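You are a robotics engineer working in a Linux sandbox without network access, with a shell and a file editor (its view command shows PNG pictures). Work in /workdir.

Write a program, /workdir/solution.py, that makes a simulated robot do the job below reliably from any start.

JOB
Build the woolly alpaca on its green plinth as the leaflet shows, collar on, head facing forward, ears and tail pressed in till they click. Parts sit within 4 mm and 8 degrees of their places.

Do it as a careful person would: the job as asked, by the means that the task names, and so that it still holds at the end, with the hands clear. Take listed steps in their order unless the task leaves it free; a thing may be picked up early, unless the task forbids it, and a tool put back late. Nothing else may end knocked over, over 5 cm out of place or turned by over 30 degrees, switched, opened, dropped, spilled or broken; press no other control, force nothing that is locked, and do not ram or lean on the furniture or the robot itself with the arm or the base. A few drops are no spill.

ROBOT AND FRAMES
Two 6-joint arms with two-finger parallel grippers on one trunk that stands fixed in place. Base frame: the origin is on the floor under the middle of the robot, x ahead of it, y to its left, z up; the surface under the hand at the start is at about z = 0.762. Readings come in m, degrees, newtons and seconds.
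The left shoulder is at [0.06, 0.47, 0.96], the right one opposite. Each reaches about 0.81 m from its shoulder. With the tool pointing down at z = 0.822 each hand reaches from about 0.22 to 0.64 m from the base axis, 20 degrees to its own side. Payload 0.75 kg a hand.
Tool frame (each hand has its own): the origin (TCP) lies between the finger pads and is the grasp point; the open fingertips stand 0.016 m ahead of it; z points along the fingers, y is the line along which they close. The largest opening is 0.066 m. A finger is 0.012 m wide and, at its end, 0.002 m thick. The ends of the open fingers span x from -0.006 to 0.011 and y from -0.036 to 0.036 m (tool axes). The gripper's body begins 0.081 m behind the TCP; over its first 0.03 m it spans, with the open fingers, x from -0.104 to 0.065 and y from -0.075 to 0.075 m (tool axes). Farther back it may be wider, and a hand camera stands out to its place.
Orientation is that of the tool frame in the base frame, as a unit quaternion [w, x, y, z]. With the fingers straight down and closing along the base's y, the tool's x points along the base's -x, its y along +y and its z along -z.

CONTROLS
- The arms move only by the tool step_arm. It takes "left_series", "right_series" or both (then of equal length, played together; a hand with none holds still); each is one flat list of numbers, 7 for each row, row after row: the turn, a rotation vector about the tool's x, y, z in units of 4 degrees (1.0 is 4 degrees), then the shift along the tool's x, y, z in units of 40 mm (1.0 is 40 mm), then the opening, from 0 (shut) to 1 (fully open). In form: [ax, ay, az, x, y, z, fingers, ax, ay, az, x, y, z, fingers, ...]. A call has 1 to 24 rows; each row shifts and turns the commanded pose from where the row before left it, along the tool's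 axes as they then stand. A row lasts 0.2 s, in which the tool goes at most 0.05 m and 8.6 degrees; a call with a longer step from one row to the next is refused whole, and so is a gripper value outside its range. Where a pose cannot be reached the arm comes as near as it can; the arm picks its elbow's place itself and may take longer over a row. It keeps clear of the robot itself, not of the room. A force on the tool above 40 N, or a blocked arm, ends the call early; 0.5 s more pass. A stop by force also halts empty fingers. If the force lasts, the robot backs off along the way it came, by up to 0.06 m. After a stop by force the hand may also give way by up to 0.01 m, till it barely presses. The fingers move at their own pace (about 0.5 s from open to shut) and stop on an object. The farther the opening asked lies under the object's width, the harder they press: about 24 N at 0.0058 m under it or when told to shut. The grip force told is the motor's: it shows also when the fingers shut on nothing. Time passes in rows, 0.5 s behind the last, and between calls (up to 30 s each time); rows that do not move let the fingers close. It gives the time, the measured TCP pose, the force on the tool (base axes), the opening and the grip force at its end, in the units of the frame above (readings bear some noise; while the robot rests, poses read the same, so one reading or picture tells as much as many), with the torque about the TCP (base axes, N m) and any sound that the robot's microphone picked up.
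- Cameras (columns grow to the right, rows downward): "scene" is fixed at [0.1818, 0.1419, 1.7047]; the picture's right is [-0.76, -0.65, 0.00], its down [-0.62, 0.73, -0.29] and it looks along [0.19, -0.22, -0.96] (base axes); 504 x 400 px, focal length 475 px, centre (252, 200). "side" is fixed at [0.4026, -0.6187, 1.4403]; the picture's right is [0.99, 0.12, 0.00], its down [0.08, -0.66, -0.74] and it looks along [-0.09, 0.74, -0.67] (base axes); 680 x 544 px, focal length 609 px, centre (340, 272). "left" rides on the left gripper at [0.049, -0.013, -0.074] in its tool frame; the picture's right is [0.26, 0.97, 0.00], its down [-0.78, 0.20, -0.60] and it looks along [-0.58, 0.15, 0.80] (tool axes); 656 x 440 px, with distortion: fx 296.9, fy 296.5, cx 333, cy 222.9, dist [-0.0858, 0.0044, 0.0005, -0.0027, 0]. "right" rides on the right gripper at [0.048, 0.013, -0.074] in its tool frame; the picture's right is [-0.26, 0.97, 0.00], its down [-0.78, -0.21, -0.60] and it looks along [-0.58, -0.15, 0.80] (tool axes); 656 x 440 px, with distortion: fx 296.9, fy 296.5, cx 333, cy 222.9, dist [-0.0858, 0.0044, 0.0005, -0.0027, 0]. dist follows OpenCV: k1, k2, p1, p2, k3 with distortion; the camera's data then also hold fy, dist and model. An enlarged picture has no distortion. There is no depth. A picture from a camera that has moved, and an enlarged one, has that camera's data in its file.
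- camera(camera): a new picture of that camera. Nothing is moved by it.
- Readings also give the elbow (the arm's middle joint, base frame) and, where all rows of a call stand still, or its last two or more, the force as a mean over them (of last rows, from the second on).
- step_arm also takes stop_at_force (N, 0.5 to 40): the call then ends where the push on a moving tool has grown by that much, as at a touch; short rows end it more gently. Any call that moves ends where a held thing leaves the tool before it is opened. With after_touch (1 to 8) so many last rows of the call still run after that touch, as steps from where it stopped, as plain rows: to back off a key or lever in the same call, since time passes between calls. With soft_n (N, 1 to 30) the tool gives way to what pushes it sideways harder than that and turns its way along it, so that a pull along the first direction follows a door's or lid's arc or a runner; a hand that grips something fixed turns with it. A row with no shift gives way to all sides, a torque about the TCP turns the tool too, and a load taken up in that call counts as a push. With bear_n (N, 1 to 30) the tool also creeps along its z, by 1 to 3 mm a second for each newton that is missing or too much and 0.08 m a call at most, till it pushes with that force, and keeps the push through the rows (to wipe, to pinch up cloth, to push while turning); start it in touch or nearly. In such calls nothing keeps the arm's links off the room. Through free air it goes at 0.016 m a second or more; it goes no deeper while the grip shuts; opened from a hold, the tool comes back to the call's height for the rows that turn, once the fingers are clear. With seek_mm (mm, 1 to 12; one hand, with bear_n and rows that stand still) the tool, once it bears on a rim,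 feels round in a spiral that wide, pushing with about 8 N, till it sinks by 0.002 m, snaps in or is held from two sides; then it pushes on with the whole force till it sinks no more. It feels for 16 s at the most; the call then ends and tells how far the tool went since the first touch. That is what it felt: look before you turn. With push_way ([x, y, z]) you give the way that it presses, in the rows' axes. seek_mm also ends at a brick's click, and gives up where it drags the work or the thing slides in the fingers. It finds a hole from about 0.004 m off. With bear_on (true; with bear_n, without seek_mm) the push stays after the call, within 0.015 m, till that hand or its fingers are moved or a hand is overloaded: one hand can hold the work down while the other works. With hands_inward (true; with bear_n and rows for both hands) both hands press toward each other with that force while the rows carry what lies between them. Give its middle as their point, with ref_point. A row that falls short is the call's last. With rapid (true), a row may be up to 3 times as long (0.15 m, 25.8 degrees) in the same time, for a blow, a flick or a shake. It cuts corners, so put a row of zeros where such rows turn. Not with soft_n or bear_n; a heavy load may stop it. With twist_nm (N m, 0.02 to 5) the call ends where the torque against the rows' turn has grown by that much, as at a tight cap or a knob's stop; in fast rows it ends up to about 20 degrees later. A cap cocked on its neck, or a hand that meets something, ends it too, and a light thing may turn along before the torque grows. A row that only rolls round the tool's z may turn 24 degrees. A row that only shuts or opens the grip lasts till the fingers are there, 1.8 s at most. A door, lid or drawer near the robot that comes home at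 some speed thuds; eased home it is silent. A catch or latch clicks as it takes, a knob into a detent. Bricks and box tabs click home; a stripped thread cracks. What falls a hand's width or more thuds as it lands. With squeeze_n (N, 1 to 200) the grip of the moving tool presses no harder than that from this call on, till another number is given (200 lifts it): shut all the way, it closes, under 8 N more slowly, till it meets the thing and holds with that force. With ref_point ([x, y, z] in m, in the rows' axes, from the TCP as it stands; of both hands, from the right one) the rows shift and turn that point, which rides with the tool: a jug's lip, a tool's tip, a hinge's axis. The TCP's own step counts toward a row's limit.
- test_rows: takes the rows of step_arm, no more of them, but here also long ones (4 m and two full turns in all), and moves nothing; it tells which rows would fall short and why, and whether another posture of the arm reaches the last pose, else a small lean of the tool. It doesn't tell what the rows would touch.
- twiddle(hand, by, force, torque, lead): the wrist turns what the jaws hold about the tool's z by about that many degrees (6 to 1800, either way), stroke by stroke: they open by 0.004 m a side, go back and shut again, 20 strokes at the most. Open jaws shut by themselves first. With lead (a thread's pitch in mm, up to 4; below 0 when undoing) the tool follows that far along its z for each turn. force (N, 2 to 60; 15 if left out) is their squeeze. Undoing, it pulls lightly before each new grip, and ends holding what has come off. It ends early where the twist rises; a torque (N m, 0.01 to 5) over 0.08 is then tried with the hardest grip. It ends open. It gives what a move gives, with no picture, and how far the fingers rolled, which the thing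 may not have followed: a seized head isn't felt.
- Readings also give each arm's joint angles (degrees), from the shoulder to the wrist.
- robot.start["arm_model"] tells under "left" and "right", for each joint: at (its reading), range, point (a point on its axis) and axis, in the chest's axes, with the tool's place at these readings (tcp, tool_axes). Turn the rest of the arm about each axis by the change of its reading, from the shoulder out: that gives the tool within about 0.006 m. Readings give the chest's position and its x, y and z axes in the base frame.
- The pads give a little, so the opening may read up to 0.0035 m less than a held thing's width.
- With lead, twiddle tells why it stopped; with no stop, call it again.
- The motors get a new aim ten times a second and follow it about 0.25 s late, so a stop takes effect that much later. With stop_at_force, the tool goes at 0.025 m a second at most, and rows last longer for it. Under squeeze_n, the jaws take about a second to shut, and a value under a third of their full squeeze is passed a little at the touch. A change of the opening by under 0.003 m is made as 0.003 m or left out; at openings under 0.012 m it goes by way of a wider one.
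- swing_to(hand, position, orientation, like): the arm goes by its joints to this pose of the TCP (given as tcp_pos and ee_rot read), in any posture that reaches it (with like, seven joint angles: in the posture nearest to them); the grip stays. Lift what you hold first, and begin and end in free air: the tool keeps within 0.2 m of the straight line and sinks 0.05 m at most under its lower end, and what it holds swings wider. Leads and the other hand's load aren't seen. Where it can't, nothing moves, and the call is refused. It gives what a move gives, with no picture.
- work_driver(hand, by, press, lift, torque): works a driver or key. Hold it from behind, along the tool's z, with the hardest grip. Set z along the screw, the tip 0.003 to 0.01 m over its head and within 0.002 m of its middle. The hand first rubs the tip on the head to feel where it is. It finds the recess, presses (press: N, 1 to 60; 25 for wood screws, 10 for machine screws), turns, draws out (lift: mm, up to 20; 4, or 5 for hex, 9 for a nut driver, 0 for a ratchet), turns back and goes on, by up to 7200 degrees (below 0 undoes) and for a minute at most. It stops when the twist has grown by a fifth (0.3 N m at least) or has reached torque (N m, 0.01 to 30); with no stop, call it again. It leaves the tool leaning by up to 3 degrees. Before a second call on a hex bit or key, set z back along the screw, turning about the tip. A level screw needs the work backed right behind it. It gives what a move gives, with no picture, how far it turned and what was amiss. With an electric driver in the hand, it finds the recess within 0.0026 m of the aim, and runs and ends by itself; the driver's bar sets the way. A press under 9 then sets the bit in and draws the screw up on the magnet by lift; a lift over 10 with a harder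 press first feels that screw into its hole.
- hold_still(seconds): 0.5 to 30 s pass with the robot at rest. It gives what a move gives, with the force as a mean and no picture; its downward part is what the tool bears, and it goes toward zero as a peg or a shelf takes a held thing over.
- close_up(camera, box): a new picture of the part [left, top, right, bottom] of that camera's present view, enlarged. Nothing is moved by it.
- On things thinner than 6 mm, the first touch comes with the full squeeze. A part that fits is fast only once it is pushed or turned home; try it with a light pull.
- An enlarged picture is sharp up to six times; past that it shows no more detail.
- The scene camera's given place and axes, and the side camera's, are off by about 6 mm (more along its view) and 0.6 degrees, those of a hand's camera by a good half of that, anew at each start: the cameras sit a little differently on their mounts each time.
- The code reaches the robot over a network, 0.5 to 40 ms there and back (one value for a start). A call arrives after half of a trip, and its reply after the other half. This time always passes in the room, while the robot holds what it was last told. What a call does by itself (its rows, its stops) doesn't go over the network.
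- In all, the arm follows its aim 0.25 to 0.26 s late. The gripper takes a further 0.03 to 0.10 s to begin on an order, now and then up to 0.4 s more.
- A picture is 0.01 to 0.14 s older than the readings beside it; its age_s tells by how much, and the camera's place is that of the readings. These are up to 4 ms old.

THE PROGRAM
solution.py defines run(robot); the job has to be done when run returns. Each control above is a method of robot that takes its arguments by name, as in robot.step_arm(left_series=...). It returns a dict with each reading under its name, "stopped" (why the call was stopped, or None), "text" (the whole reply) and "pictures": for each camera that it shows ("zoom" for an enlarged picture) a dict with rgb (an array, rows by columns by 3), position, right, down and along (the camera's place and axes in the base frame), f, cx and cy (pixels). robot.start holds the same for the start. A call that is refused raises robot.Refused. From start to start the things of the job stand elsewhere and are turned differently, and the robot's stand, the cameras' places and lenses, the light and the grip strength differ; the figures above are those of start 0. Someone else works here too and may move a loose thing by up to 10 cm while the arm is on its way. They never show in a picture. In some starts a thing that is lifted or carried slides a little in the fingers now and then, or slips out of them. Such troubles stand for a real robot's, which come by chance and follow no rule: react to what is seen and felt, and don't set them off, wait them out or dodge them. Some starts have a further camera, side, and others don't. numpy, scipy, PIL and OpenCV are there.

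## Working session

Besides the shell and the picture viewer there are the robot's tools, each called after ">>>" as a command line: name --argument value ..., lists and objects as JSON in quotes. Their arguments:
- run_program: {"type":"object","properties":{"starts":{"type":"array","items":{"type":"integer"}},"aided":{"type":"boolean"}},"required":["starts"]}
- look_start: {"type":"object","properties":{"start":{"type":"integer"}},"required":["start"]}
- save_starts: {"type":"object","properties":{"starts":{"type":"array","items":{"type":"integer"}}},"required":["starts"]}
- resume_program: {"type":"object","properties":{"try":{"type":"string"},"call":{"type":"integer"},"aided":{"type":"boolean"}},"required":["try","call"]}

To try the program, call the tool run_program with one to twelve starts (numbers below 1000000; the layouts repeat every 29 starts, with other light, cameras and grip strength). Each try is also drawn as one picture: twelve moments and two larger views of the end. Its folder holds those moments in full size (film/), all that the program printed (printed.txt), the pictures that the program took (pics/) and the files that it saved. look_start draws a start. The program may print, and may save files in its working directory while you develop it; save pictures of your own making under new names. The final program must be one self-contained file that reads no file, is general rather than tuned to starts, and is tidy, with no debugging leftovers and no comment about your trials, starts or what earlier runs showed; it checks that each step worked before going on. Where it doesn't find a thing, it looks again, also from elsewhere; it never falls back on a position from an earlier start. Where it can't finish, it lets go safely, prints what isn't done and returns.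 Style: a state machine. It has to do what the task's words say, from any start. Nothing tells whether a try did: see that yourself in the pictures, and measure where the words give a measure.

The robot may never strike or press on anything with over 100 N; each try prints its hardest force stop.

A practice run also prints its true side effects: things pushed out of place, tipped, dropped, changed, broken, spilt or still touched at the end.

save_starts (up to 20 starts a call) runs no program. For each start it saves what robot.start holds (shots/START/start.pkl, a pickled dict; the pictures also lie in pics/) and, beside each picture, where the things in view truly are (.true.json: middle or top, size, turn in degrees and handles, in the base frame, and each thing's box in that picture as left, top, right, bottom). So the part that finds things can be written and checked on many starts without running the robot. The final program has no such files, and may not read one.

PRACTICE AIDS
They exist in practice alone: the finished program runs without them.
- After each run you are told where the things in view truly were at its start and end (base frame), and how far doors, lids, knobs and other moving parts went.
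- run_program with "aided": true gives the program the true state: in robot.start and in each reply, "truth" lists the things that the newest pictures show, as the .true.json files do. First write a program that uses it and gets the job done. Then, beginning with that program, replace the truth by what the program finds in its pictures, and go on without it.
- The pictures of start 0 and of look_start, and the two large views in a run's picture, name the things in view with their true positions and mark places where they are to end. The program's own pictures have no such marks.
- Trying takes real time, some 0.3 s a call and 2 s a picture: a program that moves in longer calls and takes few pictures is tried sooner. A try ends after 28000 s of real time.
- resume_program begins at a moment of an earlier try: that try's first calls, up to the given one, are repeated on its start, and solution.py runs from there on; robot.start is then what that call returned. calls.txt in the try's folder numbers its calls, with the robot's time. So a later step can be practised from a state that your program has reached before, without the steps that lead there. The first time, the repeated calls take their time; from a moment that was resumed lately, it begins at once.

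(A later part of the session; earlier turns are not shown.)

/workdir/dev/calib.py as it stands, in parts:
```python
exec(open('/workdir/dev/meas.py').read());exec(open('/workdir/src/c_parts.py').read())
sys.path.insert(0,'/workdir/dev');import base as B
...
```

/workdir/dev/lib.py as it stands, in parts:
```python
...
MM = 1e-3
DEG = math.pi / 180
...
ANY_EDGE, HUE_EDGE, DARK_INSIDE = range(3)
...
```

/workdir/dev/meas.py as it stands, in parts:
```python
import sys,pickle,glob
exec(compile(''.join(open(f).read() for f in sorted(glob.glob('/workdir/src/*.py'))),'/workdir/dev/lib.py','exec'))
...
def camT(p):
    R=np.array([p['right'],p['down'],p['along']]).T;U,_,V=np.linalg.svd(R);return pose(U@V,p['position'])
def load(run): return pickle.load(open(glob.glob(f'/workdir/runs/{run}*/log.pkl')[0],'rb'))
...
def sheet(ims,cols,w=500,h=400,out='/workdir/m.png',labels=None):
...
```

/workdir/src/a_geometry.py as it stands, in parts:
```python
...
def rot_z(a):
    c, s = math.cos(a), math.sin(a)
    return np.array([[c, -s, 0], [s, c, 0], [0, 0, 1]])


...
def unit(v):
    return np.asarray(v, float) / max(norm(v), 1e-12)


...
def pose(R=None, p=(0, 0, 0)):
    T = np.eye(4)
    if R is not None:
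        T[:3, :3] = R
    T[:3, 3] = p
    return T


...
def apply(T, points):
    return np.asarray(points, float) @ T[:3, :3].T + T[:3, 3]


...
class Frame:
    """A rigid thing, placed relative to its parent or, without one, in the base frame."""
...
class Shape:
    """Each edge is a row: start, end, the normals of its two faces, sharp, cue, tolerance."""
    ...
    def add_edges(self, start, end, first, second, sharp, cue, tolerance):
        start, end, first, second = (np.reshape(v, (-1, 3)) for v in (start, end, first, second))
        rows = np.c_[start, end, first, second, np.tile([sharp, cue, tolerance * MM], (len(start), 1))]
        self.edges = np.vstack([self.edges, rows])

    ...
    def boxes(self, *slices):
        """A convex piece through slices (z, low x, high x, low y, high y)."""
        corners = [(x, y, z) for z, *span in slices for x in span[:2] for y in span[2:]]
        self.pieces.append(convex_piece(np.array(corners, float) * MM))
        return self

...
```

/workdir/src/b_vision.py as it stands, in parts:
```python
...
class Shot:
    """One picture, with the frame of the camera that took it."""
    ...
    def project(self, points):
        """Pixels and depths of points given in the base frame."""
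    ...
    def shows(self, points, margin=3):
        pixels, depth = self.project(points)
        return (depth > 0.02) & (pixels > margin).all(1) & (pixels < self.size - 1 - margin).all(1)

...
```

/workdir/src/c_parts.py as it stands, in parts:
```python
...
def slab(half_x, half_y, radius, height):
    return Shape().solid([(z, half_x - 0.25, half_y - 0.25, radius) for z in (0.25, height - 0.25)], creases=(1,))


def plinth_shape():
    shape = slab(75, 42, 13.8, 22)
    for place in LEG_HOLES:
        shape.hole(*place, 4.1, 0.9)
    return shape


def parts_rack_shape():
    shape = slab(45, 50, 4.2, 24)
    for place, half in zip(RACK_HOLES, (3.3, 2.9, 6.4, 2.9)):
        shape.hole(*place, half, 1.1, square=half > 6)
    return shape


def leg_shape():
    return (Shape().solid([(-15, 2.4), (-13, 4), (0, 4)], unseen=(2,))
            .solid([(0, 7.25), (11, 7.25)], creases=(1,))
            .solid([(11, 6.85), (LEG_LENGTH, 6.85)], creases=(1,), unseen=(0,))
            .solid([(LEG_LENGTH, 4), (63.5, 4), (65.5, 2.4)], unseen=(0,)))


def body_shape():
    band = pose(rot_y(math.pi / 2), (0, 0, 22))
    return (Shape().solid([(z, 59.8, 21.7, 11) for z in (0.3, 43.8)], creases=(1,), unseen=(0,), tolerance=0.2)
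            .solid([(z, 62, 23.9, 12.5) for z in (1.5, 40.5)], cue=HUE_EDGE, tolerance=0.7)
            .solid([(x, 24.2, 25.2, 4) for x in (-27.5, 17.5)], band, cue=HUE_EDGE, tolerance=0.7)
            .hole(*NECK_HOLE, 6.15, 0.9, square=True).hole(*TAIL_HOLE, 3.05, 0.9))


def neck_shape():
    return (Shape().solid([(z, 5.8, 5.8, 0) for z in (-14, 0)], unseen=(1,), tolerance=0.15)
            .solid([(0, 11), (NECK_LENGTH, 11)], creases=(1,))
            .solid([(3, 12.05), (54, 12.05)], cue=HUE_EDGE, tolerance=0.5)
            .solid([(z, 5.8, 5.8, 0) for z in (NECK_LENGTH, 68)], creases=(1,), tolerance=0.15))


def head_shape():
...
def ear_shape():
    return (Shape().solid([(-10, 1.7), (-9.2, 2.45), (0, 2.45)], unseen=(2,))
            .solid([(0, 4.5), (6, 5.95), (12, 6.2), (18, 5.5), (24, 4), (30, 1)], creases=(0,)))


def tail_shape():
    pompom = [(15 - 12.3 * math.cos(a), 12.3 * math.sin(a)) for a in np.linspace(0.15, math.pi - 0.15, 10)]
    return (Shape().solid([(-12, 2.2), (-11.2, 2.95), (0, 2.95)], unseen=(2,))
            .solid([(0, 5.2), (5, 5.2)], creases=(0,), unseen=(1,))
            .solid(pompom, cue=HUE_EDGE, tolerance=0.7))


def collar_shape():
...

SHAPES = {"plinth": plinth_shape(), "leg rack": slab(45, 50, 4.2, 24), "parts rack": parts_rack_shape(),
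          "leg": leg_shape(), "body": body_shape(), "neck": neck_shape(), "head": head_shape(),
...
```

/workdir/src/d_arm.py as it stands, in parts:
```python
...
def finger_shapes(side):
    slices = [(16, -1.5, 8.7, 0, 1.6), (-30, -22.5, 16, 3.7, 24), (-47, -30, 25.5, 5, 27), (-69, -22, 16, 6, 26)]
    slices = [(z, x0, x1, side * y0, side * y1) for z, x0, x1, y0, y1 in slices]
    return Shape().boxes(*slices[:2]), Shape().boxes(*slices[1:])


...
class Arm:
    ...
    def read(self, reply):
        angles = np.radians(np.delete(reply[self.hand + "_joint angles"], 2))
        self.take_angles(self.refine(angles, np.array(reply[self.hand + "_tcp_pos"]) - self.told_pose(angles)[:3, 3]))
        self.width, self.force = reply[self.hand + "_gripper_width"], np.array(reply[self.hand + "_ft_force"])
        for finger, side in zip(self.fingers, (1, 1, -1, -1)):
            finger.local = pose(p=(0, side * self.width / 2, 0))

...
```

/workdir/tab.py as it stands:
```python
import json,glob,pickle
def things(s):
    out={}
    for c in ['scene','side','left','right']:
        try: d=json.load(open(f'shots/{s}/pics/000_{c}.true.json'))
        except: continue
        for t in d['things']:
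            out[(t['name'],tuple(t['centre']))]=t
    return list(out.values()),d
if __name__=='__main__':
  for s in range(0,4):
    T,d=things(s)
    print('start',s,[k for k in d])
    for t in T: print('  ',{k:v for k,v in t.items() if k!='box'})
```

View /workdir/m.png

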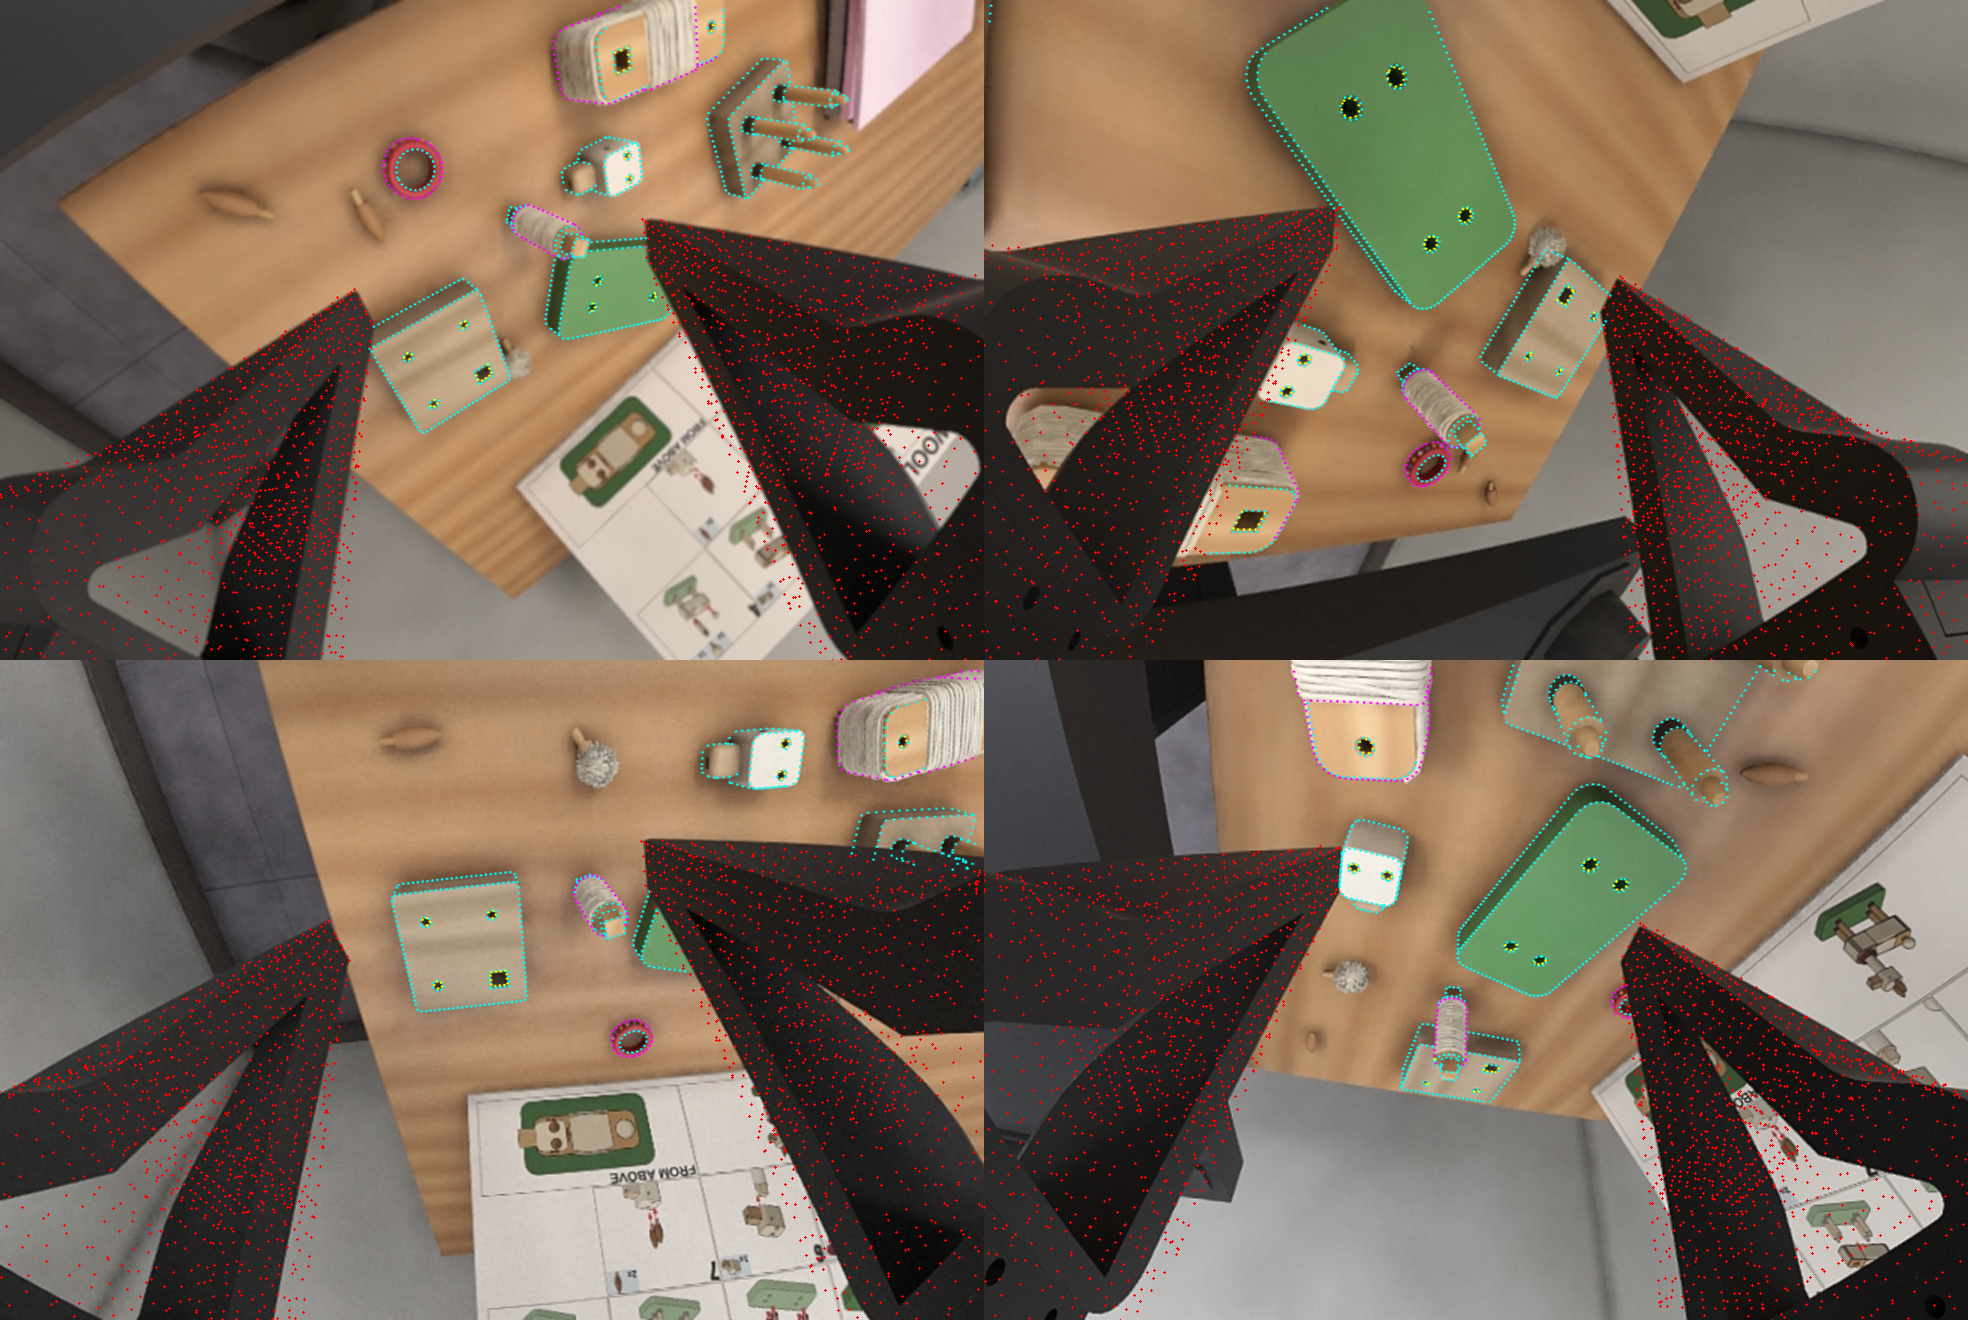

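```bash
cd /workdir; sed -i 's/(-30, -22.5, 16, 3.7, 24), (-47, -30, 25.5, 5, 27)/(-30, -21.5, 17, 3.7, 24.5), (-47, -29, 28, 5, 27.5)/' src/d_arm.py; cat > dev/t2.py <<'EOF'
exec(open('/workdir/dev/meas.py').read())
import tab
ims=[]
for s in (0,1,7,13):
    st=pickle.load(open(f'shots/{s}/start.pkl','rb'));T=[t for t in tab.things(s)[0] if 'leaflet' in t['name'] or 'folder' in t['name']];print(T)
    for c in ('scene','side'):
        if c not in st['pictures']: continue
        p=st['pictures'][c];sh=Shot(p,Frame('c',camT(p)));im=cv2.resize(p['rgb'][:,:,::-1],None,fx=1.5,fy=1.5).copy()
        for t in T:
            W=pose(rot_z(t['yaw']*DEG),t['centre']);C=np.array([(x,y,z) for x in(-1,1) for y in(-1,1) for z in(-1,1)])
            u=((sh.project(apply(W,C*np.array(t['size'])/2))[0]+.5)*1.5).astype(int)
            for i in range(8):
                for j in range(i):
                    if np.abs(C[i]-C[j]).sum()==2: cv2.line(im,tuple(u[i]),tuple(u[j]),(0,0,255),1)
        ims.append(im)
sheet(ims[:6],3,660,530)
EOF
PYTHONPATH=. python3 dev/t2.py
```

```text
Traceback (most recent call last):
  File "/workdir/dev/t2.py", line 1, in <module>
    exec(open('/workdir/dev/meas.py').read())
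    ~~~~^^^^^^^^^^^^^^^^^^^^^^^^^^^^^^^^^^^^^
  File "<string>", line 2, in <module>
  File "/workdir/dev/lib.py", line 5, in <module>
    import cv2
ModuleNotFoundError: No module named 'cv2'
```

View /workdir/m.png

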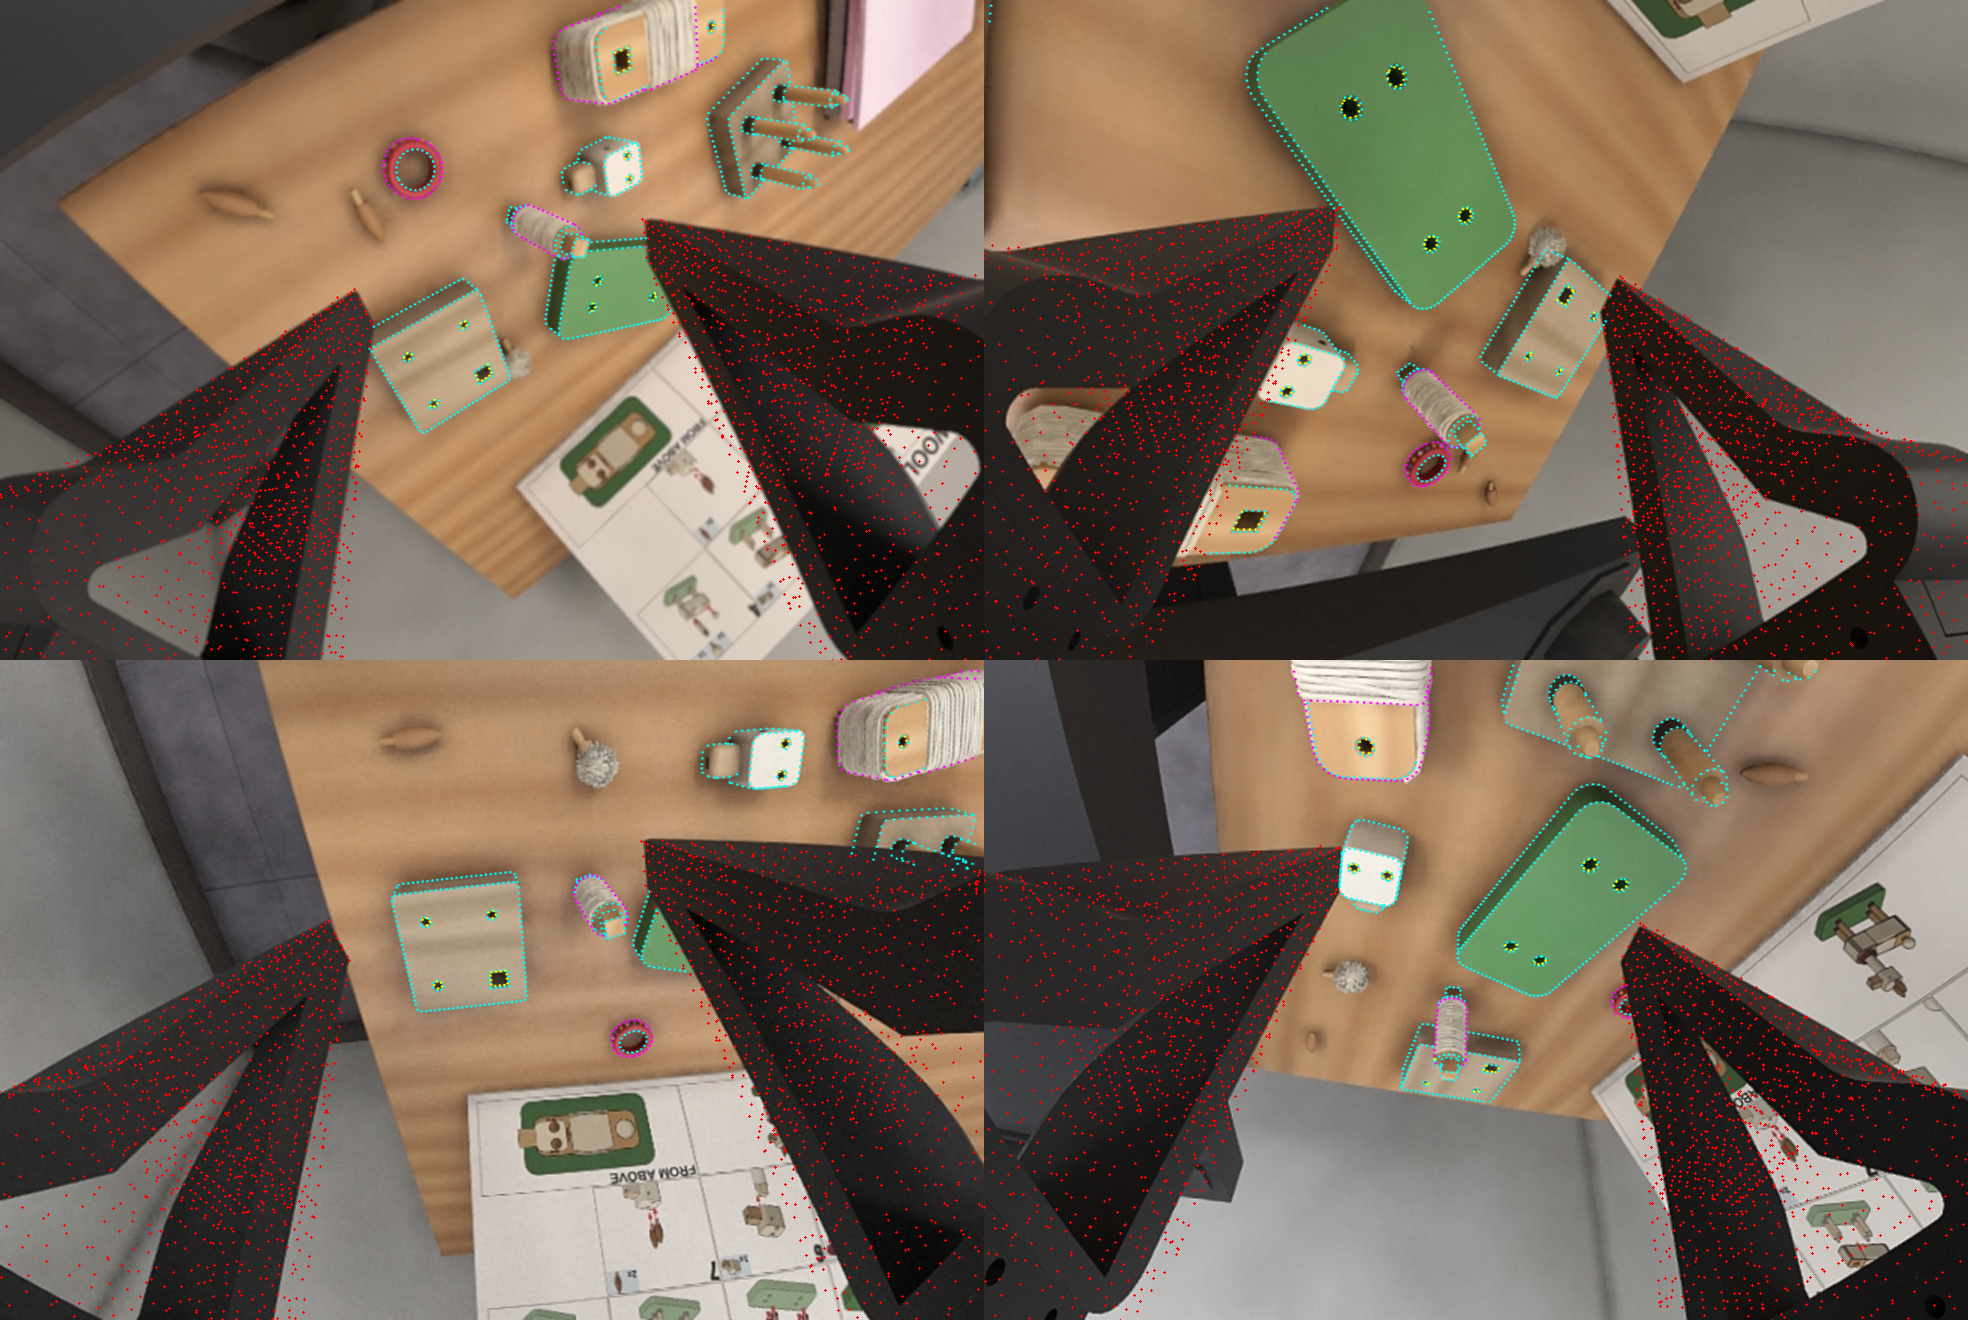

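```bash
cd /workdir; rm -f m.png; sed -i 's/^import sys,pickle,glob/import sys,pickle,glob;sys.path+=["\/workdir","\/workdir\/dev"]/' dev/meas.py; python3 dev/t2.py | cut -c1-400
```

```text
[{'name': 'woolly alpaca leaflet', 'centre': [0.713, 0.028, 0.895], 'size': [0.42, 0.193, 0.265], 'yaw': -82.0, 'tilt': 0, 'foot_top_z': [0.762, 1.027], 'box': [347, 248, 656, 489]}, {'name': 'folder', 'centre': [0.345, 0.479, 0.81], 'size': [0.32, 0.24, 0.008], 'yaw': -88.0, 'tilt': 0, 'foot_top_z': [0.806, 0.814]}]
[{'name': 'woolly alpaca leaflet', 'centre': [0.637, 0.098, 0.895], 'size': [0.42, 0.193, 0.265], 'yaw': -89.0, 'tilt': 0, 'foot_top_z': [0.762, 1.027], 'box': [380, 137, 684, 488]}]
[{'name': 'woolly alpaca leaflet', 'centre': [0.695, -0.044, 0.895], 'size': [0.42, 0.193, 0.265], 'yaw': -77.0, 'tilt': 0, 'foot_top_z': [0.762, 1.027], 'box': [288, 240, 649, 488]}, {'name': 'folder', 'centre': [0.345, 0.479, 0.81], 'size': [0.32, 0.24, 0.008], 'yaw': -88.0, 'tilt': 0, 'foot_top_z': [0.806, 0.814]}]
[{'name': 'woolly alpaca leaflet', 'centre': [0.7, -0.017, 0.895], 'size': [0.42, 0.193, 0.265], 'yaw': -87.0, 'tilt': 0, 'foot_top_z': [0.762, 1.027], 'box': [354, 217, 653, 479]}, {'name': 'folder', 'centre': [0.345, 0.479, 0.81], 'size': [0.32, 0.24, 0.008], 'yaw': -88.0, 'tilt': 0, 'foot_top_z': [0.806, 0.814]}]
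```

View /workdir/m.png

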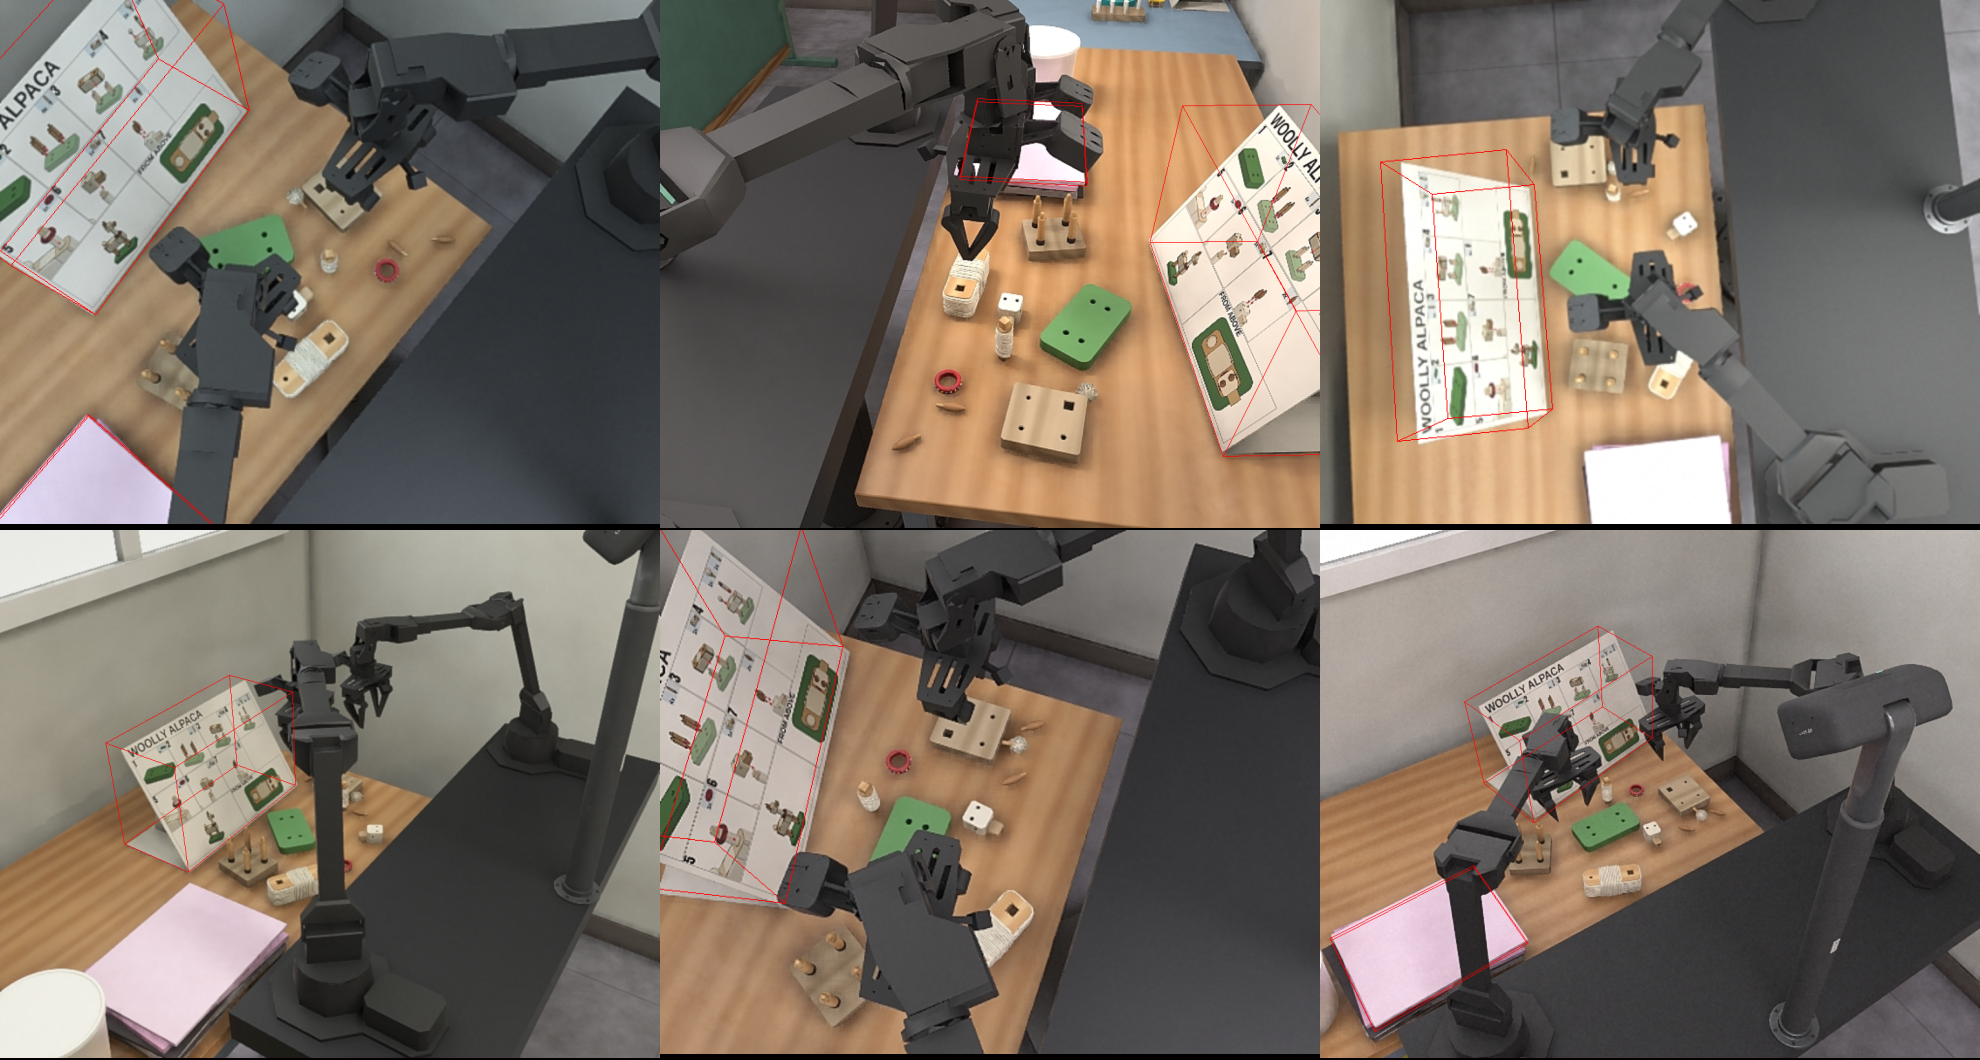

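```bash
cd /workdir; cat > dev/t3.py <<'EOF'
exec(open('/workdir/dev/meas.py').read())
ims=[]
for s in (0,1,7,13,20,25):
    st=pickle.load(open(f'shots/{s}/start.pkl','rb'))
    for c in ('scene','side'):
        if c not in st['pictures']: continue
        p=st['pictures'][c];sh=Shot(p,Frame('c',camT(p)));im=cv2.resize(p['rgb'][:,:,::-1],None,fx=1.5,fy=1.5).copy();im=(255*(im/255.)**.6).astype(np.uint8)
        for x,z,col in ((.2,.834,(0,0,255)),(.17,.834,(0,255,0))):
            P=np.array([(x,y,z) for y in np.linspace(-.6,.6,30)]);u=((sh.project(P)[0]+.5)*1.5).astype(np.int32)[sh.shows(P)]
            cv2.polylines(im,[u],False,col,1)
        ims.append(im)
sheet(ims[:9],3,500,400)
EOF
python3 dev/t3.py
python3 - <<'EOF'
s=open('/workdir/src/c_parts.py').read()
a=s.index('SHAPES = {')
s=s[:a]+'''def leaflet_shape():
    """The leaning sheet; its origin is the middle of its front foot, x away from the reader."""
    shape = Shape()
    for low in np.arange(-210, 210, 105):
        shape.boxes((0, 0, 193, low, low + 105), (265, 149, 155, low, low + 105))
    foot, top = np.array([(0, 210, 0), (0, -210, 0)]) * MM, np.array([(150, 210, 265), (150, -210, 265)]) * MM
    ring = np.array([foot[0], foot[1], top[1], top[0]])
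    face = np.broadcast_to(unit((-265, 0, 150)), ring.shape)
    shape.add_edges(ring, np.roll(ring, -1, axis=0), face, face, True, ANY_EDGE, 1.0)
    return shape


SHAPES = {"plinth": plinth_shape(), "leg rack": slab(45, 50, 4.2, 24), "parts rack": parts_rack_shape(),
          "leg": leg_shape(), "body": body_shape(), "neck": neck_shape(), "head": head_shape(),
          "ear": ear_shape(), "tail": tail_shape(), "collar": collar_shape(), "leaflet": leaflet_shape()}

# How each part is handled (millimetres and degrees).
#   grip, width: where the fingers take it, and how wide it is there; spins: from how many sides they can;
#   depth: how far the fingertips reach past the grip; tilt: the best angle of the fingers to its axis;
#   turns: in how many ways it fits its seat; travel: how far it slides into its seat; entry: the point that leads.
Handling = namedtuple("Handling", "grip width spins depth tilt turns travel entry")
HANDLING = {
    "leg": Handling((0, 0, 40), 13.7, 24, 11, 45, 24, 15, (0, 0, -15)),
    "body": Handling((0, 0, 31), 50.5, 2, 10, 15, 2, 10.5, (0, 0, 0)),
    "tail": Handling((0, 0, 15), 24.6, 24, 9, 55, 24, 12, (0, 0, -12)),
    "neck": Handling((0, 0, 36), 24.1, 24, 11, 45, 4, 14, (0, 0, -14)),
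    "collar": Handling((0, 0, 6), 38.0, 24, 6, 25, 24, 68, (0, 0, 0)),
    "head": Handling((2, 0, 19), 34.0, 2, 9, 25, 1, 12, (0, 0, 0)),
    "ear": Handling((0, 0, 13), 12.4, 24, 6, 65, 24, 10, (0, 0, -10)),
}
'''
open('/workdir/src/c_parts.py','w').write(s)
EOF
```

```text
(no output)
```

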